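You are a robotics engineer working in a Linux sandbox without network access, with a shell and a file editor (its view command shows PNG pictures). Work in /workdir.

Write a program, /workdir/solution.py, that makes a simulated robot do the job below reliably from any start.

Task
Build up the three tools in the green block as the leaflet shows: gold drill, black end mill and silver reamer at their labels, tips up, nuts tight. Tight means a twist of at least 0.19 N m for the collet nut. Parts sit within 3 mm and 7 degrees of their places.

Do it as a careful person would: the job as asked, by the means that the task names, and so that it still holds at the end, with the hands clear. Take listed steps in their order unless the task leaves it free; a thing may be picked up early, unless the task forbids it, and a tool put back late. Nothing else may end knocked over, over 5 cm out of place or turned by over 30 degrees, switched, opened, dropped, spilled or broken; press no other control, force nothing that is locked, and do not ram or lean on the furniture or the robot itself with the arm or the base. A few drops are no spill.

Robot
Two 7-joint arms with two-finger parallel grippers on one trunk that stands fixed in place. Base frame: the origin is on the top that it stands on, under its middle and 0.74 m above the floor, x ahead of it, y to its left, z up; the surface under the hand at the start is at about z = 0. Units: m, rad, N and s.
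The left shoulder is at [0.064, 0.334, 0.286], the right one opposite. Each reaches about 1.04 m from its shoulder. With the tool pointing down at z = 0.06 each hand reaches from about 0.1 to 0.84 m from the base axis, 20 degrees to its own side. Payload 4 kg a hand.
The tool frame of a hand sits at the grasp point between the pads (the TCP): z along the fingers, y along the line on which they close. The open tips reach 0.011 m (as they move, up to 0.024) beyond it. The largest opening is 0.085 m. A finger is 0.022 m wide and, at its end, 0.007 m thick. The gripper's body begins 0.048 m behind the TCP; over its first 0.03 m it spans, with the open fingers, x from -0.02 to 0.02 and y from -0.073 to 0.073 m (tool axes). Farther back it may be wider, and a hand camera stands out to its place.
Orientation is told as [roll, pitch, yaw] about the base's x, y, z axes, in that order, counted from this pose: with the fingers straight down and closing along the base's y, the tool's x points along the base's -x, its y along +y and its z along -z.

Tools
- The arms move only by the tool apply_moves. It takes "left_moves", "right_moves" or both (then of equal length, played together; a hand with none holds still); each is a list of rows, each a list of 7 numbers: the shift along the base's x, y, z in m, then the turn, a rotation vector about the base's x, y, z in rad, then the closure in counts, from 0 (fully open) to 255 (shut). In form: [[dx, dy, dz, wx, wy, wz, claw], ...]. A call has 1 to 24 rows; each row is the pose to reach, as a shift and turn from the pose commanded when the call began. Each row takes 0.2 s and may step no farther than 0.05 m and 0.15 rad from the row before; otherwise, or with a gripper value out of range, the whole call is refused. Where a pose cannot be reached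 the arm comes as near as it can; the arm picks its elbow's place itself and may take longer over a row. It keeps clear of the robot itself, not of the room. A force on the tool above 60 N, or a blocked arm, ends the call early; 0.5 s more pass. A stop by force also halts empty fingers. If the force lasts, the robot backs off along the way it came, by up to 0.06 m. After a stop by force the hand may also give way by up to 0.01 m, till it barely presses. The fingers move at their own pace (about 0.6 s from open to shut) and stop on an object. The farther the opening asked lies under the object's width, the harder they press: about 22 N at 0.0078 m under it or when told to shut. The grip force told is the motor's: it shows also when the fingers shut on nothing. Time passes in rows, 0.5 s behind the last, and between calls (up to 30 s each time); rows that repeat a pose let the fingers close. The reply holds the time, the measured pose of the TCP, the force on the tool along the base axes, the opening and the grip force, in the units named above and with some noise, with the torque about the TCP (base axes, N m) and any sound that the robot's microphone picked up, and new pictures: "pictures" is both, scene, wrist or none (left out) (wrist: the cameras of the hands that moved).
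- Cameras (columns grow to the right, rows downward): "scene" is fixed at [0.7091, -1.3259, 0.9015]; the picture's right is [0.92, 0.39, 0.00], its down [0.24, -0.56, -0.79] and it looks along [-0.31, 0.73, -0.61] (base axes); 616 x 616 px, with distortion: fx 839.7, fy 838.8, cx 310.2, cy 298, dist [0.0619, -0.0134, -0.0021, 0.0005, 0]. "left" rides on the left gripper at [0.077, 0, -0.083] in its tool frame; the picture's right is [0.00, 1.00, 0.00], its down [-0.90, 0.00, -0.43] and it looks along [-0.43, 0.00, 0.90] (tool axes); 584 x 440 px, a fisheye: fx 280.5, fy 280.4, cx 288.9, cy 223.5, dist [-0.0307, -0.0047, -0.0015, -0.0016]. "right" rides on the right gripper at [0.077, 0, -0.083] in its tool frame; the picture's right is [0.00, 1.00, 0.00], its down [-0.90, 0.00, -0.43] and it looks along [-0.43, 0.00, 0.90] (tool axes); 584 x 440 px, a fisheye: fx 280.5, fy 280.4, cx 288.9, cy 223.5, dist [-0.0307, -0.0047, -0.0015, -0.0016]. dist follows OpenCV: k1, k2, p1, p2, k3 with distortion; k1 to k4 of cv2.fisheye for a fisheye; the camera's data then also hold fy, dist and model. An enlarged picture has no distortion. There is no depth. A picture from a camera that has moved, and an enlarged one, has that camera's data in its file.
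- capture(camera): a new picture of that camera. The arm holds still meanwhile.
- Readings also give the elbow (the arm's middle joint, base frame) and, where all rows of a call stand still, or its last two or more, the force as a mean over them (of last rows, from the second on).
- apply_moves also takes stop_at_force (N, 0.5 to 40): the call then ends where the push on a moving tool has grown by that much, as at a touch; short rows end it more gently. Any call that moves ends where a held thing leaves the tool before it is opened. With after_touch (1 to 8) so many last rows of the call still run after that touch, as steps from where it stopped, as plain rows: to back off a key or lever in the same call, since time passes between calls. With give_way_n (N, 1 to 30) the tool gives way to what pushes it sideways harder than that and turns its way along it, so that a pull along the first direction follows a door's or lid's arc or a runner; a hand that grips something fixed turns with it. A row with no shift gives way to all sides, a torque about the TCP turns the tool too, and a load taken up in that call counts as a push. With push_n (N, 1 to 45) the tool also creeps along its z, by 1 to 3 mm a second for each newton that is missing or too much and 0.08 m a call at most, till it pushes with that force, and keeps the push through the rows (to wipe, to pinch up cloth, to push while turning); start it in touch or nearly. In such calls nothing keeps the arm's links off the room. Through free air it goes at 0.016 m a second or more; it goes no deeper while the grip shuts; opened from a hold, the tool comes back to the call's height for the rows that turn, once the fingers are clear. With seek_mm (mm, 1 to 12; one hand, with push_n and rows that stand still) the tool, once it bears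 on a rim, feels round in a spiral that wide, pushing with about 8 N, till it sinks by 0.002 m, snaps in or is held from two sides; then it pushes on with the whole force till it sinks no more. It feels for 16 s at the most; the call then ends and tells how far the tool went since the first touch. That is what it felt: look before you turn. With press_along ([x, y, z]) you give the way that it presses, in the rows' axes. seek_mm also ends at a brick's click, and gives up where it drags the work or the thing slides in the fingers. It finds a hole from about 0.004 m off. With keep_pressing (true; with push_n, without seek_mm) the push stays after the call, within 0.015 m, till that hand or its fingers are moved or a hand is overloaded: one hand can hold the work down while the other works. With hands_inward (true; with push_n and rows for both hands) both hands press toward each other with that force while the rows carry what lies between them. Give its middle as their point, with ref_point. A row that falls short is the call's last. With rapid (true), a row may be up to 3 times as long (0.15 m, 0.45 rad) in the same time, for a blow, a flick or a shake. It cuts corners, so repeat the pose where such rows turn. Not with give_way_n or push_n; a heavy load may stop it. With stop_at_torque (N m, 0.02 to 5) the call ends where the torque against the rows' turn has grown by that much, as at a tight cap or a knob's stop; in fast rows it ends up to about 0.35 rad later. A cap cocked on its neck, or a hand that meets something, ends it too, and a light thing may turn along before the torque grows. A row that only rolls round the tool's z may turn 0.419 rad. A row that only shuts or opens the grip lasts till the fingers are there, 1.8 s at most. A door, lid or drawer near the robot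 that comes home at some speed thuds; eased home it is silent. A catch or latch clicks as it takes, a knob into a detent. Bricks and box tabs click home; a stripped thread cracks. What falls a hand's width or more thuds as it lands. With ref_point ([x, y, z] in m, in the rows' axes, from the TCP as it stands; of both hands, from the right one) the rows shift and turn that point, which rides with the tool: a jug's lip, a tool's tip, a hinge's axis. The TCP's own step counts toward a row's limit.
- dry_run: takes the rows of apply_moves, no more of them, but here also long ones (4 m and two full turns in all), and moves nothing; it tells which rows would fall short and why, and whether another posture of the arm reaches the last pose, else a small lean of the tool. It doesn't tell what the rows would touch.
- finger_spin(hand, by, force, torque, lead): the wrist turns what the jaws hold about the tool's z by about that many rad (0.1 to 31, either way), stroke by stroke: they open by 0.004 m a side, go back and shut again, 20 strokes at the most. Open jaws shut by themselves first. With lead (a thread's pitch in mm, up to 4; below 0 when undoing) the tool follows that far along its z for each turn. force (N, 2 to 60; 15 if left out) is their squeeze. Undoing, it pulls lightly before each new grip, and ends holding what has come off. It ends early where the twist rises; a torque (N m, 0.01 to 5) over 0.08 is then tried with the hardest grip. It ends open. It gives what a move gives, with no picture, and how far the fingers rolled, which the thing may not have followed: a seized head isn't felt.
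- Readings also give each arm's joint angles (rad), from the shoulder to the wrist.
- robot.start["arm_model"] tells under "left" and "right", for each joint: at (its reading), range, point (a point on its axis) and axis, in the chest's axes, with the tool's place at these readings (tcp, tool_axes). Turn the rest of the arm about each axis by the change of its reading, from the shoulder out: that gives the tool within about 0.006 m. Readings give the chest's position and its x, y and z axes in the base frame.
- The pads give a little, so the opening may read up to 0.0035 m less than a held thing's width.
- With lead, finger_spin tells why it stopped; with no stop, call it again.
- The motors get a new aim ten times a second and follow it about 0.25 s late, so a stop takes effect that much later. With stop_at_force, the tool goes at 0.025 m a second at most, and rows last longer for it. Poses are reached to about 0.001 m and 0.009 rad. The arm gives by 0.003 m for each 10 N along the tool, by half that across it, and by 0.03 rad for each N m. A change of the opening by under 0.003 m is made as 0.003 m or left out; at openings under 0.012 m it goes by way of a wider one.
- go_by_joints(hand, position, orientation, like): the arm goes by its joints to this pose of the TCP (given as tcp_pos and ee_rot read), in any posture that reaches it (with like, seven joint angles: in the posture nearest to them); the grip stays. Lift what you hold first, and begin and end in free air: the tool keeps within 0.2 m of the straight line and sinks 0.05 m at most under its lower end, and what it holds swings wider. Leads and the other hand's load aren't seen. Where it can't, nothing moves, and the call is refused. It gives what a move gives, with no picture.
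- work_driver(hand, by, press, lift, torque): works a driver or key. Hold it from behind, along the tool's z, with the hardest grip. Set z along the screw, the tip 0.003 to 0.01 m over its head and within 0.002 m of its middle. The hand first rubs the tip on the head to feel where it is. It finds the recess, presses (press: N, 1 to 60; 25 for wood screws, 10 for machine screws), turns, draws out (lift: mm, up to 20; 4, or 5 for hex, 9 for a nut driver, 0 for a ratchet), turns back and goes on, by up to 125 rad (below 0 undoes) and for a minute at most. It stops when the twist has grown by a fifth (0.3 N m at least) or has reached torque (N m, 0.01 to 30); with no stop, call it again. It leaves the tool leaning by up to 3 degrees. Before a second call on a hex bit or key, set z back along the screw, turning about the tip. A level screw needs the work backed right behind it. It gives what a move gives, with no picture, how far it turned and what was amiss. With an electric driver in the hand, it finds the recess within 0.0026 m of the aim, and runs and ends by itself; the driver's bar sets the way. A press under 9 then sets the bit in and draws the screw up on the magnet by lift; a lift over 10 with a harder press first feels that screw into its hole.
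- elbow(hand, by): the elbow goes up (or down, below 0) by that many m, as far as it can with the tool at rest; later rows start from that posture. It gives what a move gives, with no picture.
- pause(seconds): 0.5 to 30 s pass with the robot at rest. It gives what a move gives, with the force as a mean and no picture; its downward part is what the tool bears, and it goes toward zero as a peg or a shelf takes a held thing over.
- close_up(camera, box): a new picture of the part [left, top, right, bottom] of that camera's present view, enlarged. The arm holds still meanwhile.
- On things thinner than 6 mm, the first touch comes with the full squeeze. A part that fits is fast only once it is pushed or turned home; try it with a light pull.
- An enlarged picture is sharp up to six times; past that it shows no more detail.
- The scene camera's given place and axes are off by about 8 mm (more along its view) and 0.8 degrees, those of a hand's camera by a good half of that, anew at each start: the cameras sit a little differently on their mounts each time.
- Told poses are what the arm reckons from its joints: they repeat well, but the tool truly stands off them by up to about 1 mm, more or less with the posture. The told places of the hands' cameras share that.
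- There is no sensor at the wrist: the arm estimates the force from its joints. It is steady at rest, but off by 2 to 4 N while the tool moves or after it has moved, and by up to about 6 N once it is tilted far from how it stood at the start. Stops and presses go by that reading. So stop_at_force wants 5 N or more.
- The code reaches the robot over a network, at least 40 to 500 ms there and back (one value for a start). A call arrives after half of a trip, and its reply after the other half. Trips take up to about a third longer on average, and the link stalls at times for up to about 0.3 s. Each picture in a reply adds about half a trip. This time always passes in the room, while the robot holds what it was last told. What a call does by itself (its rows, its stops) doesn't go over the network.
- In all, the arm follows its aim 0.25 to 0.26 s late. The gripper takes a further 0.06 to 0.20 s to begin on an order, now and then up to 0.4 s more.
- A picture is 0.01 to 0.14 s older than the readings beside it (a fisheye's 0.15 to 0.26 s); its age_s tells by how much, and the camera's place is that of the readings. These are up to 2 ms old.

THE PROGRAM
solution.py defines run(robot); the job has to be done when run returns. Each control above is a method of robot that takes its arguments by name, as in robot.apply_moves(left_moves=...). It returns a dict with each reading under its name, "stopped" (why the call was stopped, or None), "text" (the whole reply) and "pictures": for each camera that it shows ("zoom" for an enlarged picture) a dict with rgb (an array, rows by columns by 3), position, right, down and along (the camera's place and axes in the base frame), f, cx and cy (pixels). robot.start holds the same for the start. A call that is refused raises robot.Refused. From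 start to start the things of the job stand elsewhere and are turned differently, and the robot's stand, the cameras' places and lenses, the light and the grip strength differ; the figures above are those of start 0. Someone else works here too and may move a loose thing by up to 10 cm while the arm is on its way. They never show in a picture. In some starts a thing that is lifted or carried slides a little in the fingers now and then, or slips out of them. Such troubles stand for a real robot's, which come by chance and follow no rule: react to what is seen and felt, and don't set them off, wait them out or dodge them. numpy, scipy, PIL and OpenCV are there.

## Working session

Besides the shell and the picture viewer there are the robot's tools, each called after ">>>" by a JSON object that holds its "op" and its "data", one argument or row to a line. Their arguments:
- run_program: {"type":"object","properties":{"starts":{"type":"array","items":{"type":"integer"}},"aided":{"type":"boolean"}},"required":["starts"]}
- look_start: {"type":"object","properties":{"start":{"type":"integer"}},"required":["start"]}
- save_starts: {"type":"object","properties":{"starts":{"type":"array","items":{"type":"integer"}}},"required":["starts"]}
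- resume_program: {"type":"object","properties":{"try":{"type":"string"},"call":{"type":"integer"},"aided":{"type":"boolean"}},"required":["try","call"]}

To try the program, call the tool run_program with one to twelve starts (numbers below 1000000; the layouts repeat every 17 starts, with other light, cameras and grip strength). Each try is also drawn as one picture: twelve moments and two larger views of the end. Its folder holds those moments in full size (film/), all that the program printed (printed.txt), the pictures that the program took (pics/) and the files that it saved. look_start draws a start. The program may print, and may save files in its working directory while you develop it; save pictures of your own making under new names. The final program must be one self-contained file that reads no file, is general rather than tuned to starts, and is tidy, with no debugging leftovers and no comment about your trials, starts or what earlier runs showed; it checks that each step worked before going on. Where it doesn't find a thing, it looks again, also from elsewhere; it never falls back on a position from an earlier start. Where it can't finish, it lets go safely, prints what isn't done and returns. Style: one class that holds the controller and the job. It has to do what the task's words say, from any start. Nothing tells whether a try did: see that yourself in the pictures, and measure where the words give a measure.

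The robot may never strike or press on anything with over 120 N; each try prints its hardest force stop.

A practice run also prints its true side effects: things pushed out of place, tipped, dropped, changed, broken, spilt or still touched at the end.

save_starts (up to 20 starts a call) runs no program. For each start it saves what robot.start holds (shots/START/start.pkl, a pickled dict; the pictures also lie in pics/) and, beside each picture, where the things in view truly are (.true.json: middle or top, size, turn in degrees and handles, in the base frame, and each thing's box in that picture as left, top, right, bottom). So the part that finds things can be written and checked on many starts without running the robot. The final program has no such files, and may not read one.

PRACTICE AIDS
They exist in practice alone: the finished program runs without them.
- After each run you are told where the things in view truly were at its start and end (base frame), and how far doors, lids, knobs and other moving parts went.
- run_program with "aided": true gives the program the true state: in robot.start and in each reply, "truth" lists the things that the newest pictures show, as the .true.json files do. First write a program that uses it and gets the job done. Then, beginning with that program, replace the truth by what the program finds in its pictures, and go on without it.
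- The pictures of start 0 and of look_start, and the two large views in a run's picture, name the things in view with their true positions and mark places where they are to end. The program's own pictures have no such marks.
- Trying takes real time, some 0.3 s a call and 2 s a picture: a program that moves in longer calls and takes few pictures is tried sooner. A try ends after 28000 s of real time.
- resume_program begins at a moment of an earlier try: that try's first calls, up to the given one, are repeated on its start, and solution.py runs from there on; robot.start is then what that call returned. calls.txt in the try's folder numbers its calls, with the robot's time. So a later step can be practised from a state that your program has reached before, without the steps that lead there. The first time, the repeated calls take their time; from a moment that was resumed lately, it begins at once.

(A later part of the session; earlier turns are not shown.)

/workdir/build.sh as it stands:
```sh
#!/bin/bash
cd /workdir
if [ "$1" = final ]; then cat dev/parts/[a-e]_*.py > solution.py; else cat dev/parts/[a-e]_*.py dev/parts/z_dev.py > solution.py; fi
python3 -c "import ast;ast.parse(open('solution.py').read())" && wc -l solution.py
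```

```bash
cd /workdir/dev && wc -l parts/* && cat build.sh cfg.py lg.sh && cat parts/a_head.py parts/b_geom.py
```

```text
   75 parts/a_head.py
  141 parts/b_geom.py
  266 parts/c_vision.py
  125 parts/d_find.py
  786 parts/e_job.py
  122 parts/z_dev.py
 1515 total
KEEP=1
LIMIT=1500
#!/bin/bash
# compact log: lg.sh run from to
awk -v a=${2:-0} -v b=${3:-99999} '{n=substr($1,2)+0} n>=a && n<=b' /workdir/runs/$1/log.txt | sed -E "s/ q \[[^]]*\]//; s/ [0-9]+r\]/]/; s/  +/ /g; s/\{'stop_at_force': ([0-9]+)\}/stop\1/; s/\{'push_n': ([0-9]+)[^}]*\}/push\1/; s/stopped in row ([0-9]+) \([a-z]+ hand\): the force on the tool changed.*/STOP\1/; s/\[ /[/g; s/ \]/]/g" | cut -c1-${4:-190}cat: build.sh: No such file or directory
```

```bash
cd /workdir/dev && sed -n 1,420p parts/e_job.py
```

```text
class ToolBuilder:
    """Drives the arm that is nearer to the block, and builds the three tools with it.
    A step that does not work raises RuntimeError; the robot then backs off, looks again and repeats it."""

    def __init__(self, robot):
        self.robot, self.readings = robot, dict(robot.start)
        self.hand = self.shoulder = self.camera = self.block = None
        self.opening = FULL_OPENING
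        self.mount = np.zeros(6)
        self.fixtures, self.tops = [], []
        self.sockets = [SimpleNamespace(x=step * SOCKET_PITCH, cutter=None, stack=[], tight=False)
                        for step in (0, -1, 1)]
        self.loose, self.stock_known = [], False
        self.held = self.taken_from = self.unseated = self.lost = None

    # ------------------------------------------------------------ moving

    def call(self, control, **arguments):
        """Makes a move; tells whether it was stopped on the way."""
        self.readings.update(getattr(self.robot, control)(**arguments))
        if self.held and self.reading("gripper_width") < 0.55 * width_of(self.held):
            self.lost = moved(self.held, tool_axes(self.pose()), self.pose()[:3])
            self.held, self.stock_known = None, False
            raise RuntimeError(f"the {self.lost.kind} has slipped out of the fingers")
        return bool(self.readings["stopped"])

    def reading(self, name, hand=None):
        return np.array(self.readings[f"{hand or self.hand}_{name}"])

    def pose(self):
        return np.r_[self.reading("tcp_pos"), self.reading("ee_rot")]

    def rows(self, path):
        pose = self.pose()
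        turns = Rotation.from_matrix(tool_axes(path) @ tool_axes(pose).T).as_rotvec()
        claw = round(float(np.clip((FULL_OPENING - self.opening) / METRES_PER_COUNT, 0, 255)))
        return {f"{self.hand}_moves": [[*row, claw] for row in np.c_[path[:, :3] - pose[:3], turns].tolist()]}

    def joints(self):
        return joints_of(self.shoulder, self.pose())

    def follow(self, path, **options):
        """Moves along the poses; tells whether the move was stopped on the way."""
        return any(self.call("apply_moves", **self.rows(path[first:first + 24]), **options)
                   for first in range(0, len(path), 24))

    def line_to(self, goal, step=0.03):
        """The poses along a straight line from here."""
        pose = self.pose()
        change = np.r_[goal[:3] - pose[:3], wrap(goal[3:] - pose[3:])]
        count = int(max(np.linalg.norm(change[:3]) / step, np.abs(change[3:]).sum() / 0.14)) + 1
        return np.linspace(pose, pose + change, count + 1)[1:]

    def move(self, path):
        """Goes along the poses through free air and comes to rest."""
        if self.follow(np.vstack([path, path[-1], path[-1]])) or np.linalg.norm(self.pose()[:3] - path[-1, :3]) > 0.005:
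            raise RuntimeError("the arm did not get where it should")

    def lower(self, goal):
        """Goes down to the goal, the last of the way slowly; tells whether it touched something."""
        pose = self.pose()
        slow = min(0.032, (pose[2] - goal[2]) * 2 / 3)
        heights = np.r_[np.linspace(pose[2] - goal[2], slow, 9)[1:], np.linspace(slow, 0, 17)[1:]]
        return self.follow(raised(goal, heights), stop_at_force=7)

    def grip(self, opening):
        if opening != self.opening:
            self.opening = opening
            self.follow(np.tile(self.pose(), (2, 1)))

    def close_on(self, part):
        self.grip(0)
        if abs(self.reading("gripper_width") - width_of(part)) > max(0.004, 0.17 * width_of(part)):
            self.grip(width_of(part) + PLAY)
            raise RuntimeError(f"the fingers did not get hold of the {part.kind}")

    def spheres(self):
        """The hand as it is now, with what it holds, even if that has slid."""
        if not self.held:
            return hand_spheres(self.opening)
        slid = moved(self.held, np.eye(3), -SLIDE * UP @ tool_axes(self.pose()))
        return np.vstack([hand_spheres(width_of(self.held)), spheres_of(self.held), spheres_of(slid)[:12]])

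    def known_parts(self):
        stacked = [part for socket in self.sockets for part in socket.stack]
        return self.loose + stacked + [self.unseated] * bool(self.unseated)

    def obstacles(self, ignore=()):
        return self.fixtures + [piece for part in self.known_parts() if not any(part is other for other in ignore)
                                for piece in shape_of(part)]

    def clearance(self, poses, spheres, ignore=(), floor=0.0):
        """How far the spheres keep from everything at each pose; below 0 also where the arm can't take the pose."""
        joints = joints_of(self.shoulder, poses)
        room, points = room_of(joints), sphere_centres(spheres, poses)
        upper_arm = (poses_of(self.shoulder, joints)[1] - self.shoulder)[:, None]
        share = np.clip(((points - self.shoulder) * upper_arm).sum(-1) / UPPER_ARM ** 2, 0, 1)[..., None]
        gaps = np.minimum(np.linalg.norm(points - self.shoulder - share * upper_arm, axis=-1) - 0.058,
                          points[..., 2] - floor)
        for distance in self.obstacles(ignore):
            gaps = np.minimum(gaps, distance(points))
        return np.minimum((gaps - spheres[:, 3]).min(-1), np.where(room < 0, room, 1))

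    def clearance_above(self, poses, rises, spheres, ignore):
        """The least clearance on the way straight up from each pose."""
        gaps = np.ones(len(poses))
        for share in (0, 1, 0.5, 0.25, 0.75, 0.1):
            free = gaps > 0
            if free.any():
                gaps[free] = np.minimum(gaps[free], self.clearance(raised(poses, share * rises)[free], spheres, ignore))
        return gaps

    def waypoints(self, ends, spheres):
        """Postures with the hand in free air over the bench, those nearest to the way between the ends first."""
        random, count = np.random.default_rng(0), 600
        between = ends[0] + random.uniform(-0.2, 1.2, (count, 6)).clip(0, 1) * (ends[1] - ends[0])
        places = on_bench(self.block, random.uniform([-0.45, -0.25, 0.15], [0.45, 0.1, 0.4], (count, 3)))
        poses = poses_of(self.shoulder, between)[0]
        poses[:, 3:5] *= random.uniform(-0.5, 1.5, (count, 1)).clip(0, 1)
        joints = joints_of(self.shoulder, np.c_[places, poses[:, 3:]])
        joints[:, 5] = between[:, 5] + random.normal(0, 0.5, count)
        joints = joints[self.clearance(poses_of(self.shoulder, joints)[0], spheres, floor=TRAVEL_HEIGHT) > 0.015]
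        return joints[np.argsort(np.linalg.norm((joints[:, None] - ends) * JOINT_SWEEPS, axis=-1).sum(1))]

    def route(self, goal):
        """The joint angles at the corners of a free way to the goal; none if there is no way.
        If there is no direct one, straight legs branch out from both ends until they meet."""
        spheres, floor = self.spheres(), TRAVEL_HEIGHT - 0.015
        poses = np.array([self.pose(), goal])
        ends, margins = joints_of(self.shoulder, poses), self.clearance(poses, spheres, floor=floor) - 0.002

        def advance(start, end):
            line = np.linspace(start, end, int(np.linalg.norm((end - start) * JOINT_SWEEPS) / 0.012) + 2)
            path = poses_of(self.shoulder, line)[0]
            needed = (margins + 0.1 * np.linalg.norm(path[:, None, :3] - poses[:, :3], axis=-1)).min(1)
            blocked = self.clearance(path, spheres, floor=floor) < np.minimum(needed, 0.012)
            return line[int(0.7 * blocked.argmax())] if blocked.any() else end

        if np.array_equal(advance(*ends), ends[1]):
            return list(ends)
        trees = [[[end]] for end in ends]
        for attempt, target in enumerate(self.waypoints(ends, spheres)):
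            for tree in trees[::(-1) ** attempt]:
                chain = min(tree, key=lambda chain: np.linalg.norm((chain[-1] - target) * JOINT_SWEEPS))
                target = advance(chain[-1], target)
                tree.append([*chain, target])
            if trees[0][-1][-1] is trees[1][-1][-1]:
                corners = trees[0][-1] + trees[1][-1][-2::-1]
                for first, corner in enumerate(corners):
                    del corners[first + 1:next((last for last in range(len(corners) - 1, first + 1, -1)
                                                if advance(corner, corners[last]) is corners[last]), 0)]
                return corners
        return []

    def travel(self, goal, onward=()):
        """Goes to the goal by the joints, so that the arm keeps the posture that the plans count on.
        Tells whether it got there and can go on through the further poses."""
        corners, mirror = self.route(goal), np.resize([1 if self.hand == "left" else -1, 1], 7)
        for start, end in zip(corners, corners[1:]):
            for joints in np.linspace(start, end, int(np.abs(end - start)[:5].max()) + 2)[1:]:
                pose, like = poses_of(self.shoulder, joints)[0].tolist(), (np.insert(joints, 2, 0) * mirror).tolist()
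                try:
                    stopped = self.call("go_by_joints", hand=self.hand, position=pose[:3], orientation=pose[3:], like=like)
                except self.robot.Refused:
                    return False
                if stopped:
                    raise RuntimeError("the arm met something on its way")
        return bool(corners) and (not onward or "every row" in self.robot.dry_run(**self.rows(np.array(onward)))["text"])

    def back_off(self):
        """Lifts the hand clear of the work; an empty hand first opens a little."""
        if not self.held:
            self.grip(min(max(self.opening, self.reading("gripper_width") + PLAY / 2), FULL_OPENING))
        pose = self.pose()
        heights = np.arange(0, 0.175 - lowest(self.spheres(), pose), 0.01)
        if len(heights):
            gaps = self.clearance(raised(pose, heights), self.spheres(), floor=TRAVEL_HEIGHT - 0.015)
            self.follow(self.line_to(raised(pose, heights[np.argmax(np.minimum(gaps, 0.012))])))

    # ------------------------------------------------------------ seeing

    def view_of(self, picture):
        spheres = hand_spheres(self.reading("gripper_width"))
        return make_view(picture, self.mount, np.c_[sphere_centres(spheres, self.pose()), spheres[:, 3]])

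    def pixel_of(self, point):
        """Where a point shows in the hand camera now, and how far it is from it."""
        local = (point - self.pose()[:3]) @ tool_axes(self.pose())
        return project(self.camera, local), np.linalg.norm(local - self.camera.eye)

    def close_up(self, point, radius):
        pixel, distance = self.pixel_of(point)
        half = np.clip(radius / distance * self.camera.focal[0], 49, 200)
        corner = np.clip(pixel - half, 0, np.array(self.camera.seen.shape[::-1]) - 2 * half)
        reply = self.robot.close_up(camera=self.hand, box=[int(edge) for edge in [*corner, *corner + 2 * half]])
        return self.view_of(reply["pictures"]["zoom"])

    def go_to_view(self, point, distances, cost_of, floor=TRAVEL_HEIGHT):
        """Brings the camera to a clear view of the point. cost_of rates the directions to it and the wrist's turns."""
        choices = grid(distances, np.radians(np.arange(-20, 51, 10)), np.radians(np.arange(0, 360, 15)))
        poses = poses_holding(CAMERA_PLACE + choices[:, :1] * CLEAR_SIGHT, point, choices * [0, 1, 1])
        sights, joints = -tool_axes(poses) @ CLEAR_SIGHT, joints_of(self.shoulder, poses)
        room, twists = room_of(joints), joints[:, 5]
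        rays = point + np.linspace(0.03, 0.18, 11)[:, None, None] * sights
        hidden = np.min([distance(rays).min(0) for distance in self.obstacles()], axis=0)
        costs = cost_of(sights, twists) + 4 * choices[:, 0] - 50 * np.minimum(hidden, 0.02) - 5 * np.minimum(room, 0.04)
        order = np.flatnonzero(room > 0)[np.argsort(costs[room > 0])]
        free = (pose for first in range(0, len(order), 60) for batch in [poses[order[first:first + 60]]]
                for pose in batch[self.clearance(batch, self.spheres(), floor=floor - 0.01) > 0.01])
        return any(self.travel(pose) for pose in islice(free, 0, 15, 3))

    def look_at(self, point, radius, side=None, earlier=()):
        """A close-up of the point: from this side or else from nearby, and from elsewhere than the earlier views.
        None if the camera can't be brought there."""
        twist = self.joints()[5]

        def cost_of(sights, twists):
            askew = np.abs(np.arccos(sights[:, 2]) - 0.4) if side is None else np.linalg.norm(sights - side, axis=1)
            repeated = sum(np.maximum(0.4 - np.linalg.norm(sights - unit(view.eye - point), axis=1), 0) for view in earlier)
            return 2 * askew + 5 * repeated + 0.15 * np.abs(twists - twist)

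        return self.close_up(point, radius) if self.go_to_view(point, [0.18, 0.22, 0.26, 0.31], cost_of) else None

    def choose_hand(self):
        """Finds the block roughly, if need be by turning the hand cameras about, and takes the arm next to it."""
        pictures = list(self.robot.start["pictures"].values())
        for turn in (1.0, -2.0, 1.0, None):
            self.block = find_block([make_view(picture) for picture in pictures], 0.25)
            if self.block is not None or turn is None:
                break
            rows = [[0, 0, 0, 0, 0, turn * step / 8, 0] for step in range(1, 9)]
            self.call("apply_moves", left_moves=rows, right_moves=rows, pictures="both")
            pictures = list(self.readings["pictures"].values())
        if self.block is None:
            raise RuntimeError("the green block is not in sight")
        self.hand = "left" if self.block[1] > 0 else "right"
        self.shoulder = SHOULDERS[self.hand]
        self.camera = make_view(self.robot.capture(camera=self.hand)["pictures"][self.hand])
        (eye, axes), pose = self.camera.told, self.pose()
        self.camera.told = (eye - pose[:3]) @ tool_axes(pose), axes @ tool_axes(pose)
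        set_mount(self.camera, self.mount)
        self.fixtures = self.robot_shapes() + [slope(np.r_[on_bench(self.block, [0, 0.13, 0])[:2], self.block[2]], 0.9)]

    def robot_shapes(self):
        """The post, the base of this arm, and the other arm, which stays where it is."""
        other = "left" if self.hand == "right" else "right"
        tcp, elbow = self.reading("tcp_pos", other), self.reading("elbow", other)
        wrist = tcp - WRIST_TO_TCP * tool_axes(np.r_[tcp, self.reading("ee_rot", other)])[:, 2]
        return [cylinder(0 * UP, 0.085 * UP, 0.054), box([-0.022, 0, 0.088], np.eye(3), [0.196, 0.066, 0.04]),
                cylinder(0.1 * UP, [-0.14, 0, 0.78], 0.026),
                cylinder(self.shoulder * [1, 1, 0], self.shoulder + 0.05 * UP, 0.052),
                cylinder(*(tcp + np.outer([-0.07, 1.15], wrist - tcp)), 0.1), cylinder(wrist, elbow, 0.07)]

    def survey(self, shift):
        """Wide views from all over the bench, and close-ups of the sockets while the camera is not yet calibrated."""
        side = np.sign(about_z(self.block[2])[:2, 0] @ (self.block - self.shoulder)[:2])
        wide, close = [], []
        self.grip(FULL_OPENING)
        for x, y, turn in STATIONS:
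            point = on_bench(self.block, [side * x + shift[0], y + shift[1], 0])
            if self.go_to_view(point, [0.35, 0.39, 0.43], lambda sights, twists: (
                    3 * np.arccos(sights[:, 2].clip(-1, 1)) + np.abs(twists + side * np.radians(turn))), 0.16):
                wide.append(self.view_of(self.robot.capture(camera=self.hand)["pictures"][self.hand]))
                for socket in [] if self.mount.any() else sockets_of(self.block):
                    pixel, distance = self.pixel_of(socket)
                    if distance < 0.38 and np.linalg.norm(pixel - self.camera.centre + [0, 40]) < 150:
                        close.append(self.close_up(socket, 0.06))
        if len(wide) < 3:
            raise RuntimeError("the bench can't be surveyed")
        return wide, close

    def map_fixtures(self, views):
        """Finds the two blue stands and the leaflet."""
        def guesses(xs, ys, yaws):
            places = grid(xs, ys, np.radians(yaws))
            return on_bench(self.block, places) + self.block[2] * UP

        blue, places = [colour_lead(view, 2) for view in views], []
        for length, width, height in (PARTS_STAND, CHUCK_STAND):
            spots = guesses(np.arange(-0.6, 0.65, 0.02), np.arange(-0.3, 0.3, 0.02), [0])
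            spots = spots[np.argsort(-agreement(views, blue, spots * [1, 1, 0] + height * UP))[:160]]
            fits = [fit_panel(views, blue, height * UP, [length / 2, 0, 0], [0, width / 2, 0],
                              np.vstack([spots + np.radians(first + turn) * UP for turn in range(0, 60, 15)]))
                    for first in (0, 60, 120)]
            places.append(max(fits, key=lambda fit: fit[1])[0])
        face = np.array(LEAFLET) * [0, 0.5, 0.5]
        leaflet, _ = fit_panel(views, [paleness(view) for view in views], face, [LEAFLET[0] / 2, 0, 0], face,
                               guesses(np.arange(-0.3, 0.3, 0.03), np.arange(0.08, 0.35, 0.02), np.arange(-20, 21, 8)))
        self.set_fixtures(*places, leaflet)

    def set_fixtures(self, parts_stand, chuck_stand, leaflet):
        wall = np.r_[(leaflet + about_z(self.block[2]) @ [0, 0.35, 0])[:2], self.block[2]]
        keys = (2 * SOCKET_PITCH + 0.06, 0.016, BLOCK[2] + KEY_HEIGHT)
        slabs = [(self.block, PLATE), (parts_stand, PARTS_STAND), (self.block, BLOCK), (chuck_stand, CHUCK_STAND),
                 (self.block, keys), (wall, (3, 0.2, 2))]
        self.tops = slabs[:4 if self.lost else 2]
        self.fixtures = self.robot_shapes() + [slab(*each) for each in slabs] + [slope(leaflet, LEAFLET[0] + 0.02)]

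    def read_labels(self):
        """Tells each socket which cutter belongs into it; returns the close-ups."""
        side = about_z(self.block[2]) @ [0, -0.6, 0.8]
        scores, views = np.zeros((3, 3)), [[], [], []]
        for index in [1, 0, 2] * 3:
            if scores[index].max() < 0.45 and not (views[index] and (scores.max(1) > 0.45).sum() > 1):
                x = self.sockets[index].x
                if view := self.look_at(on_bench(self.block, [x, -0.03, 0.055]), 0.06, side, views[index]):
                    views[index].append(view)
                    scores[index] = np.maximum(scores[index], read_label(view, self.block, x))
        if (scores.max(1) > 0.4).sum() < 2:
            raise RuntimeError("the labels can't be read")
        for socket, column in zip(self.sockets, best_pairing(scores)):
            socket.cutter = list(LABELS)[column]
        return sum(views, [])

    def spots_round(self, centre, length, width):
        """Points on the bench, and on the fixtures' tops, where there is room for a part."""
        spots = grid(np.arange(-length / 2, length / 2, 0.003), np.arange(-width / 2, width / 2, 0.003), [0])
        spots = on_bench(np.r_[centre[:2], self.block[2]], spots)
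        for place, size in self.tops:
            spots[slab(place, size)(spots + 0.001 * UP) < 0, 2] = size[2]
        for distance in self.obstacles():
            spots = spots[distance(spots + 0.012 * UP) > 0.006]
        return spots

    def missing(self):
        """The kinds of the parts whose place is not known, one entry for each part."""
        kinds = ["chuck"] * 3 + ["nut"] * 3 + list(LABELS) + ["collet"] * 3
        for part in self.known_parts():
            kinds.remove(part.kind if part.kind in kinds else next(kind for kind in kinds if kind in LABELS))
        return kinds

    def leads(self, views, former):
        """Places that are worth a close look, as (kinds, point, reach): where parts were before, then outlines of
        standing parts, then any clutter."""
        yield from (([part.kind], middle_of(part), 0.012) for part in former)
        busy, weak = [clutter(view) for view in views], []
        for kind in self.wanted(KINDS):
            rest, spots = KINDS[kind].rests[0], self.spots_round(self.block, 1.25, 0.6)
            spots = spots[spots[:, 2] == PARTS_STAND[2]] if kind in LABELS else spots
            spots = spots[np.argsort(-agreement(views, busy, spots + rest[1] * UP))[:15000]]
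            for part in sorted(scan(kind, rest, spots, views, 8), key=lambda part: -part.score):
                if part.score > 0.3:
                    yield [kind], middle_of(part), 0.012
                else:
                    weak.append(part)
        weak.sort(key=lambda part: -part.score)
        spots = self.spots_round(self.block, 1.15, 0.54) + 0.015 * UP
        thickness = carving(views, busy, spots) - 10 * np.maximum(0.012 - np.min(
            [distance(spots) for distance in self.obstacles()], axis=0), 0)
        for index in range(8):
            spot = spots[thickness.argmax()]
            thickness[np.linalg.norm(spots - spot, axis=1) < 0.035] = 0
            yield list(KINDS), spot, 0.036
            yield from [([part.kind], middle_of(part), 0.012) for part in weak[index:index + 1]]

    def wanted(self, kinds):
        """Those of the kinds that are missing; one of the missing cutters stands for them all."""
        cutters = [kind for kind in self.missing() if kind in LABELS] * any(kind in LABELS for kind in kinds)
        return [kind for kind in KINDS if kind in cutters[:1] or kind in self.missing() and kind in set(kinds) - {*LABELS}]

    def inspect(self, kinds, point, reach):
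        """Takes a close look for a part of these kinds near the point, and notes it down if it is there.
        A part that lies, or that does not show clearly, has to show from a second side too."""
        wanted = self.wanted(kinds)
        if not wanted or min(distance(point) for distance in self.obstacles()) < 0.003:
            return
        views, spots = [], self.spots_round(point, 2 * reach, 2 * reach)
        while len(views) < 3 and (view := self.look_at(point, 0.05 + reach, earlier=views)):
            views.append(view)
            fits = [part for kind in wanted for rest in KINDS[kind].rests for part in scan(kind, rest, spots, views, 3)]
            fits = [settle(part, views) for part in sorted(fits, key=lambda part: -part.score)[:4]]
            part = max(fits, key=lambda part: part.score, default=None)
            if not part or part.score < 0.2 and (reach > 0.02 or len(views) > 1):
                return
            needed = 0.33 + 0.12 * (part.kind in LABELS) + (len(views) == 1) * (1 if is_lying(part) else 0.1)
            if part.score > needed:
                part.colours = colour_of(part, view)
                return self.loose.append(part)
            point = middle_of(part)
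            spots = np.vstack([spots, self.spots_round(point, 0.03, 0.03)])

    def take_stock(self):
        """Finds the fixtures and all parts that are not yet in the block, each time from somewhat other places."""
        for socket in self.sockets * bool(self.lost):
            if self.due(socket) == self.lost.kind and np.linalg.norm((self.lost.foot - self.axis_of(socket))[:2]) < 0.03:
                self.lost.foot, self.stock_known = -UP, True
                return self.check_seat(socket)
        former, self.loose = self.loose, []
        for shift in ((0, 0), (0.06, -0.06), (-0.06, 0.05)):
            wide, close = self.survey(shift)
            if not self.mount.any():
                rough = find_block(wide, 0.55)
                self.block, self.mount = calibrate(wide + close, self.block if rough is None else rough, self.mount)
                set_mount(self.camera, self.mount)
            self.map_fixtures(wide)
            if not self.sockets[0].cutter:
                self.block, self.mount = calibrate(wide + close + self.read_labels(), self.block, self.mount)
            del close
            for lead in self.leads(wide, former):
                self.inspect(*lead)
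                if not self.missing():
                    self.name_cutters()
                    self.stock_known, self.lost = True, None
                    return
        raise RuntimeError("can't find: " + ", ".join(self.missing()))

    def name_cutters(self):
        cutters = [part for part in self.loose if part.kind in LABELS]
        placed = [part.kind for part in self.known_parts()[len(self.loose):]]
        kinds = [kind for kind in LABELS if kind not in placed]
        if cutters:
            scores = np.array([[cutter.colours[kind] for kind in kinds] for cutter in cutters])
            for cutter, column in zip(cutters, best_pairing(scores)):
                cutter.kind = kinds[column]

    # ------------------------------------------------------------ taking and placing

    def due(self, socket):
```

```bash
cd /workdir/dev && sed -n 420,800p parts/e_job.py
```

```text
    def due(self, socket):
        """The kind of part that goes next into the socket."""
        return ("chuck", "collet", socket.cutter, "nut", None)[len(socket.stack)]

    def axis_of(self, socket):
        """Where the socket's axis meets the bench: by the last part that was put in."""
        return socket.stack[-1].foot * [1, 1, 0] if socket.stack else on_bench(self.block, [socket.x, 0, 0])

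    def placings(self, held, socket, headings):
        """For each heading: the pose in which to let go of the held part, the pose above that to come by,
        and the clearance between the two."""
        kind, width = KINDS[held.kind], width_of(held)
        lean = [np.arctan2(held.axis[1], -held.axis[2]), np.arcsin(held.axis[0])]
        seated = poses_holding(held.foot, self.axis_of(socket) + kind.seat * UP,
                               np.c_[np.tile(lean, (len(headings), 1)), headings])
        spheres = np.unique(np.vstack([hand_spheres(width), hand_spheres(width + PLAY)]), axis=0)
        drop = max(kind.rim + 0.001 - lowest(spheres, seated[0]), 0)
        top = max([TRAVEL_HEIGHT] + [part.foot[2] + length_of(part.kind) for part in socket.stack])
        rise = top + SLIDE + 0.01 - kind.seat
        gaps = self.clearance_above(raised(seated, drop), rise - drop, spheres, [*socket.stack, self.unseated])
        return raised(seated, drop), raised(seated, rise), gaps - (drop > 0.018 or held.grip != kind.grips[0])

    def rest_for(self, kind, lean):
        """The most upright rest in which a hand that leans so over a part can put it down, and what that costs."""
        rests = np.array([rest for rest in KINDS[kind].rests if rest[0] or kind not in LABELS])
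        tilts = np.abs(np.abs(lean)[..., None] - rests[:, 0])
        costs = rests[:, 0] + tilts / 2 + 10 * np.maximum(tilts - 0.9, 0)
        return rests[costs.argmin(-1)], costs.min(-1)

    def grasps(self, part, socket=None):
        """Yields (cost, pose of the grasp, pose above it), the best first; with a socket, only such as let the part
        be placed there. The pads lie along the part; the hand may lean over it and come from any side."""
        kind, spheres = KINDS[part.kind], hand_spheres(width_of(part) + PLAY)
        choices = grid(kind.depths, HEADINGS - np.pi, HEADINGS)
        turns = frame_along(part.axis, UP if is_lying(part) else (1, 0, 0))
        turns = turns @ Rotation.from_euler("yz", choices[:, 1:]).as_matrix()
        depth, lean, _ = choices.T
        overlap = depth * np.abs(np.sin(lean)) + 0.011 * np.abs(np.cos(lean))
        usable = (turns[:, 2, 2] > np.cos(MOST_LEAN)) & (np.abs(turns[:, 2, 1]) < 0.6) & (overlap > 0.003)
        usable &= (np.abs(lean) < MOST_LEAN) & (part.grip == kind.grips[0]) | (not socket)
        (depth, lean, _), turns = choices[usable].T, turns[usable]
        if not usable.any():
            return
        points = np.outer(tip_reach(width_of(part)) - depth, UP)
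        poses = poses_holding(points, grip_of(part), Rotation.from_matrix(turns).as_euler("xyz"))
        joints, tilts = joints_of(self.shoulder, poses), np.arccos(turns[:, 2, 2].clip(-1, 1))
        room = room_of(joints)
        costs = np.maximum(np.abs(lean), tilts) if socket else tilts / 2 + self.rest_for(part.kind, lean)[1]
        costs += 30 * (kind.depths[0] - depth) + 0.5 * np.abs(turns[:, 2, 1]) - 5 * np.minimum(room, 0.04)
        costs += 0.02 * np.abs(joints[:, 5] - self.joints()[5])
        order = np.flatnonzero(room > 0)[np.argsort(costs[room > 0])]
        rises = max(TRAVEL_HEIGHT, spheres_of(part)[:, 2].max() + 0.012) - lowest(spheres, poses)

        @lru_cache(maxsize=None)
        def can_place(reach, lean):
            held = copy(part)
            held.axis = np.array([np.sin(lean), 0, -np.cos(lean)])
            held.foot = reach * UP - part.grip * held.axis
            return self.placings(held, socket, self.block[2] + HEADINGS)[2].max() > 0.004

        for first in range(0, len(order), 110):
            batch = order[first:first + 110]
            gaps = self.clearance_above(poses[batch], np.maximum(rises[batch], self.lift_of(part)), spheres, [part])
            found = [(costs[index] - 25 * min(gap, 0.012), poses[index], raised(poses[index], rises[index]))
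                     for index, gap in zip(batch, gaps)
                     if gap > 0.001 and (not socket or can_place(points[index, 2], lean[index]))]
            yield from sorted(found, key=lambda grasp: grasp[0])

    def lift_of(self, part):
        """How far a part must be lifted to clear the things on the bench."""
        return max(TRAVEL_HEIGHT + SLIDE + 0.01 - spheres_of(part)[:, 2].min(), 0.05)

    def take_hold(self, part, socket=None):
        """Comes over the part, makes sure of where it is now, and grips it; tells whether it was in reach."""
        self.grip(width_of(part) + PLAY)
        for _ in range(3):
            grasp = next((grasp for _, grasp, above in islice(self.grasps(part, socket), 0, 24, 3)
                          if self.travel(above, [grasp])), None)
            if grasp is None:
                return False
            view = self.close_up(middle_of(part), 0.035 + length_of(part.kind) / 3)
            turns = [0.06 * UP] * is_lying(part)
            seen = settle(refine(part, [view], 0.003 * np.eye(3)[:2], turns, (0.006, 0.003)), [view])
            if seen.score < 0.22:
                self.stock_known, self.unseated = False, None
                raise RuntimeError(f"the {part.kind} is no longer where it was")
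            shift, turn = grip_of(seen) - grip_of(part), np.linalg.norm(seen.axis - part.axis)
            vars(part).update(vars(seen))
            if np.linalg.norm(shift) < 0.004 and turn < 0.05:
                break
        grasp = grasp + np.r_[shift, 0, 0, 0]
        self.move(self.line_to(raised(grasp, self.pose()[2] - grasp[2])))
        if self.follow(self.line_to(grasp, 0.006), stop_at_force=9):
            raise RuntimeError(f"the fingers touched something on their way to the {part.kind}")
        self.close_on(part)
        pose, axes = self.pose(), tool_axes(self.pose())
        self.held, self.taken_from = moved(part, axes.T, -pose[:3] @ axes), pose
        self.held.foot[1], self.held.hidden = 0.0, 0.0
        self.held.axis = unit(self.held.axis * [1, 0, 1])
        self.loose, self.unseated = [other for other in self.loose if other is not part], None
        return True

    def take(self, part, socket=None):
        if self.take_hold(part, socket):
            self.move(self.line_to(raised(self.pose(), self.lift_of(part)), 0.015))
        return bool(self.held)

    def drag_out(self, chuck):
        """Pulls a lying chuck that can't be lifted where it is into the open, by its foot; tells whether it could."""
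        chuck.grip = 0.012
        try:
            if not self.take_hold(chuck):
                return False
        finally:
            chuck.grip = KINDS["chuck"].grips[1]
        ways = np.pad(about_z(HEADINGS)[:, :, 0], ((0, 0), (0, 3)))
        gaps = [self.clearance(self.pose() + far * ways, self.spheres(), floor=-1) for far in np.linspace(0.01, 0.1, 7)]
        way = ways[np.argmax(10 * np.minimum(np.min(gaps, axis=0), 0.002) + gaps[-1])]
        self.follow(self.line_to(self.pose() + 0.1 * way, 0.005), stop_at_force=9)
        dragged = moved(self.held, tool_axes(self.pose()), self.pose()[:3])
        self.loose.append(make_part("chuck", dragged.foot, dragged.axis))
        self.let_go(raised(self.pose(), 0.11))
        return True

    def set_down(self, socket):
        """Puts the held part down in the open, as upright as the hand can, and turned so that it is easy to take."""
        lean, choices = np.arctan2(self.held.axis[0], -self.held.axis[2]), []
        (tilt, height), _ = self.rest_for(self.held.kind, lean)
        spots = self.spots_round(on_bench(self.block, [0, -0.03, 0]), 0.8, 0.28)
        spots = spots[spots[:, 2] == 0][::23] + height * UP
        angles = grid([0], [lean - np.copysign(tilt, lean)], HEADINGS[::3])
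        poses = np.array([poses_holding(middle_of(self.held), spot, angles) for spot in spots])
        merits = np.minimum(np.min([distance(spots) for distance in self.obstacles()], axis=0), 0.07)
        merits += [min(room_of(joints_of(self.shoulder, each)).max(), 0.04) for each in poses]
        merits -= 0.06 * np.linalg.norm((spots - self.block)[:, :2], axis=1)
        for _ in range(8):
            best, merit = merits.argmax(), merits.max()
            merits[np.linalg.norm(spots - spots[best], axis=1) < 0.05] = -1
            gaps = self.clearance_above(raised(poses[best], 0.004), 0.15, hand_spheres(width_of(self.held) + PLAY), ())
            for pose, gap in zip(poses[best][gaps > 0.001], gaps[gaps > 0.001]):
                part = moved(self.held, tool_axes(pose), pose[:3])
                part.grip = KINDS[part.kind].grips[is_lying(part)]
                grasp = next(self.grasps(part, socket), None) or next(self.grasps(part), [9])
                choices.append((grasp[0] - 25 * min(gap, 0.012) - 10 * merit, pose, part))
        for _, pose, part in sorted(choices, key=lambda choice: choice[0])[:12]:
            above = raised(pose, self.lift_of(part))
            if self.travel(above, [pose]):
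                self.lower(raised(pose, -0.001))
                self.let_go(above)
                return self.loose.append(part)
        raise RuntimeError(f"there is no room to put the {self.held.kind} down")

    def let_go(self, above):
        opening, self.held = width_of(self.held) + PLAY, None
        self.grip(opening)
        self.move(self.line_to(above, 0.015))

    def come_over(self, socket):
        """Brings the held part upright over the socket; tells whether it got there."""
        if -self.held.axis[2] < np.cos(MOST_LEAN + 0.1):
            return False
        poses, aboves, gaps = self.placings(self.held, socket, self.block[2] + HEADINGS)
        joints = joints_of(self.shoulder, poses)
        costs = 0.1 * np.abs(joints[:, 5] - self.joints()[5])
        costs -= 25 * np.minimum(gaps, 0.02) + 10 * np.minimum(room_of(joints), 0.04)
        best = [index for index in np.argsort(costs) if gaps[index] > 0.002]
        return any(self.travel(aboves[index], [poses[index]]) for index in best[:12:2])

    def place(self, socket):
        """Lowers the held part into the socket and lets go. Where it meets the rim, it is tried a little aside."""
        name, kind = self.held.kind, KINDS[self.held.kind]
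        if socket.stack and name != "nut":
            view = self.close_up(self.axis_of(socket) + kind.rim * UP, 0.05)
            socket.stack[-1] = refine(socket.stack[-1], [view], 0.0007 * np.eye(3)[:2], weight=0.01)
        (release,), (above,), _ = self.placings(self.held, socket, self.pose()[5:])
        foot = (tool_axes(release) @ self.held.foot)[2]
        release = raised(release, -0.002 * (release[2] + foot < kind.seat + 0.0005))
        for step in range(19):
            aside = np.r_[0.0008 * np.sqrt(step) * about_z(2.4 * step)[:, 0], 0, 0, 0]
            self.move(self.line_to(above + aside))
            self.lower(release + aside)
            if self.pose()[2] + foot < max(kind.rim - 0.004, kind.seat + SLIDE + 0.002):
                if name == "chuck" and self.pose()[2] + foot > kind.seat + 0.003:
                    self.unseated = make_part(name, self.axis_of(socket) + (kind.seat + KEY_HEIGHT) * UP)
                return self.let_go(above + aside)
            self.move(self.line_to(above + aside))
        self.set_down(socket)
        raise RuntimeError(f"the {name} does not go in")

    def sighting(self, name, socket, heights):
        """The part on the socket's axis, with its foot at one of these heights, that two close-ups show best."""
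        base = self.axis_of(socket)
        point = base + (KINDS[name].seat + 0.6 * length_of(name)) * UP
        views = [self.close_up(point, 0.06)]
        side = 0.8 * UP - 0.6 * unit((views[0].eye - point) * [1, 1, 0] @ about_z(1.2))
        views += filter(None, [self.look_at(point, 0.06, side, views)])
        fits = [refine(make_part(name, base + z * UP, hidden=round(max(KINDS[name].rim - z, 0), 3)), views,
                       0.0007 * np.eye(3), 0.02 * np.eye(3)[:2], (0.002,), weight=0.01) for z in heights]
        return max(fits, key=lambda fit: fit.score), views

    def check_seat(self, socket):
        name = self.due(socket)
        kind = KINDS[name]
        rises = [0] if name in LABELS else np.arange(0, min(max(kind.rim - kind.seat, 0.012), 0.02), 0.003)
        part, views = self.sighting(name, socket, np.add(kind.seat, rises))
        self.unseated = None
        if part.score < 0.2:
            self.stock_known = False
            raise RuntimeError(f"the {name} does not show in its place")
        if part.foot[2] > kind.seat + 0.004 or part.axis[2] < np.cos(0.12):
            self.unseated = part
            raise RuntimeError(f"the {name} does not sit right")
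        part = make_part(name, middle_of(part) * [1, 1, 0] + kind.seat * UP, hidden=round(max(kind.rim - kind.seat, 0), 3))
        socket.stack.append(refine(part, views, 0.0007 * np.eye(3)[:2], weight=0.01))

    def install(self, socket):
        """Puts in the part that is due; of several, the one that is easiest to take.
        One that lies awkwardly is only put down anew; if it is hemmed in, its neighbour is."""
        name = self.due(socket)
        if not self.held and not (self.unseated and name == "chuck"):
            parts = [self.unseated] if self.unseated else [part for part in self.loose if part.kind == name]
            part = min(parts, key=lambda part: next(self.grasps(part, socket), [np.inf])[0])
            near = [other for other in self.loose if np.linalg.norm(middle_of(other) - middle_of(part)) < 0.09]
            near.sort(key=lambda other: np.linalg.norm(middle_of(other) - middle_of(part)))
            if not self.take(part, socket) and not self.take(part):
                if name == "chuck" and is_lying(part) and self.drag_out(part):
                    return
                if not any(self.take(other) for other in near[1:]):
                    self.stock_known = False
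                    raise RuntimeError(f"the {name} is out of reach")
        if self.held:
            if self.held.kind != name or not self.come_over(socket):
                return self.set_down(socket if self.held.kind == name else None)
            self.place(socket)
        if self.unseated and name == "chuck":
            self.turn_home(socket)
        self.check_seat(socket)

    # ------------------------------------------------------------ turning

    def come_round(self, socket, part, middle, top):
        """Brings the open fingers down round a part in the socket, at the height of middle; returns a run of poses,
        as long and as upright as there is room for, that turns it clockwise. The part lies as deep between the pads
        as the top of the tool allows, since they squeeze harder there."""
        self.grip(width_of(part) + PLAY)
        headings, strokes = -0.13 * np.arange(70), []
        for lean in np.radians([0, 10, -10, 20, -20, 30, -30]):
            point = max((top - middle) * np.cos(lean) + 0.005 * abs(np.sin(lean)) + 0.0025 - PALM_DEPTH, 0.003) * UP
            poses = poses_holding(point, self.axis_of(socket) + middle * UP, grid([0], [lean], headings))
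            gaps = self.clearance_above(poses, 0.08, self.spheres(), [*socket.stack, part])
            gaps = np.minimum(gaps, room_of(joints_of(self.shoulder, poses)))
            for count in (22, 16, 10, 7):
                least = np.lib.stride_tricks.sliding_window_view(gaps, count).min(1)
                if least.max() > 0.002:
                    strokes.append((abs(lean) - 0.02 * count, poses[least.argmax():][:count]))
        for _, stroke in sorted(strokes, key=lambda item: item[0])[:8]:
            if self.travel(raised(stroke[0], 0.085), list(stroke[::3])):
                if self.follow(self.line_to(stroke[0], 0.006), stop_at_force=9):
                    raise RuntimeError(f"the fingers touched something on their way to the {part.kind}")
                return stroke
        raise RuntimeError(f"the hand can't get round the {part.kind}")

    def turn_home(self, socket):
        """Presses the chuck onto the keys and turns it, by half a turn at the most, until its slots drop over them."""
        chuck, level = self.unseated, KINDS["chuck"].seat + KEY_HEIGHT
        stroke = self.come_round(socket, chuck, level + chuck.grip, level + length_of("chuck"))
        for index in islice(cycle(range(0, len(stroke) - 3, 3)), 10):
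            if index == 0:
                self.grip(width_of(chuck) + PLAY)
                self.follow(self.line_to(stroke[0]))
                self.close_on(chuck)
            path = np.linspace(stroke[index], stroke[index + 3], 9)[1:]
            self.follow(raised(path, self.pose()[2] - stroke[0, 2]), push_n=6, press_along=[0, 0, -1])
            if self.pose()[2] < stroke[0, 2] - 0.0035:
                break
        self.grip(width_of(chuck) + PLAY)
        self.move(self.line_to(raised(self.pose(), 0.06), 0.015))

    def twist(self):
        return self.reading("torque")[2]

    def strain(self, poses, **options):
        """Turns on in short moves; returns the mean reading of the twist over them."""
        readings = []
        for pose in poses:
            self.follow(np.array([pose]), **options)
            readings.append(self.twist())
        return np.mean(readings)

    def tighten(self, socket):
        """Screws the nut down stroke by stroke until the pads slip on it, then checks its twist and its height."""
        cutter, nut = socket.stack[2:]
        middle = KINDS["nut"].seat - THREAD_LENGTH + length_of("nut") / 2
        stroke = self.come_round(socket, nut, middle + 0.001, cutter.foot[2] + length_of(cutter.kind))
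        stroke = raised(stroke, np.linspace(0, -0.001, len(stroke)))
        quick = stroke if stroke[0, 4] else stroke[::3]
        idle, turns, firm = [], 0.0, 0
        while firm < 2 and turns < THREAD_LENGTH / THREAD_PITCH + 1.5:
            self.close_on(nut)
            self.follow(quick[1:])
            turns += (quick[0, 5] - quick[-1, 5]) / (2 * np.pi)
            loaded = self.twist()
            self.grip(width_of(nut) + PLAY)
            self.follow(quick[-2::-1])
            idle.append(self.twist())
            firm = (firm + 1) * (loaded - np.mean(idle) > 0.12)
        self.grip(0)
        steps = np.linspace(quick[0], stroke[3], 9)[1:]
        twist = self.strain(steps) - np.mean(idle)
        self.grip(width_of(nut) + PLAY)
        self.move(self.line_to(raised(self.pose(), 0.06), 0.015))
        nut, _ = self.sighting("nut", socket, KINDS["nut"].seat + np.arange(-0.009, 0.005, 0.003))
        if twist < TIGHT or nut.foot[2] > KINDS["nut"].seat - THREAD_LENGTH / 2:
            raise RuntimeError("the nut is not tight yet")
        socket.tight = True

    # ------------------------------------------------------------ the job

    def next_step(self):
        """The first step of the leaflet that is not yet done, or None."""
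        if not self.stock_known and not self.held:
            return self.take_stock
        for level in range(4):
            for socket in self.sockets:
                if len(socket.stack) == level:
                    return partial(self.install, socket)
                if level == 3 and not socket.tight:
                    return partial(self.tighten, socket)
        return None

    def build(self):
        self.choose_hand()
        attempts = Counter()
        while step := self.next_step():
            progress = sum(len(socket.stack) + socket.tight for socket in self.sockets)
            attempts[progress] += 1
            if attempts[progress] > 14:
                raise RuntimeError("this step has been tried too often")
            try:
                step()
            except (RuntimeError, self.robot.Refused) as trouble:
                print(f"Once more: {trouble}.")
                self.back_off()

    def leave(self):
        """Sets down what is still held, where it was taken, and takes the hand clear."""
        if self.held and self.travel(raised(self.taken_from, 0.14)):
            self.lower(self.taken_from)
            self.held = None
        self.back_off()
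        self.follow(self.line_to(raised(self.pose(), 0.05)))

    def run(self):
        try:
            self.build()
            print("The three tools are built and their nuts are tight.")
        except (RuntimeError, self.robot.Refused) as trouble:
            print(f"Stopped: {trouble}.")
            for socket in self.sockets:
                left = ["chuck", "collet", "cutter", "nut", "tightening"][len(socket.stack) + socket.tight:]
                print(f"Not done for the {socket.cutter or 'tool'}: {', '.join(left) or 'nothing'}.")
        if self.hand:
            self.leave()


def run(robot):
    ToolBuilder(robot).run()
```

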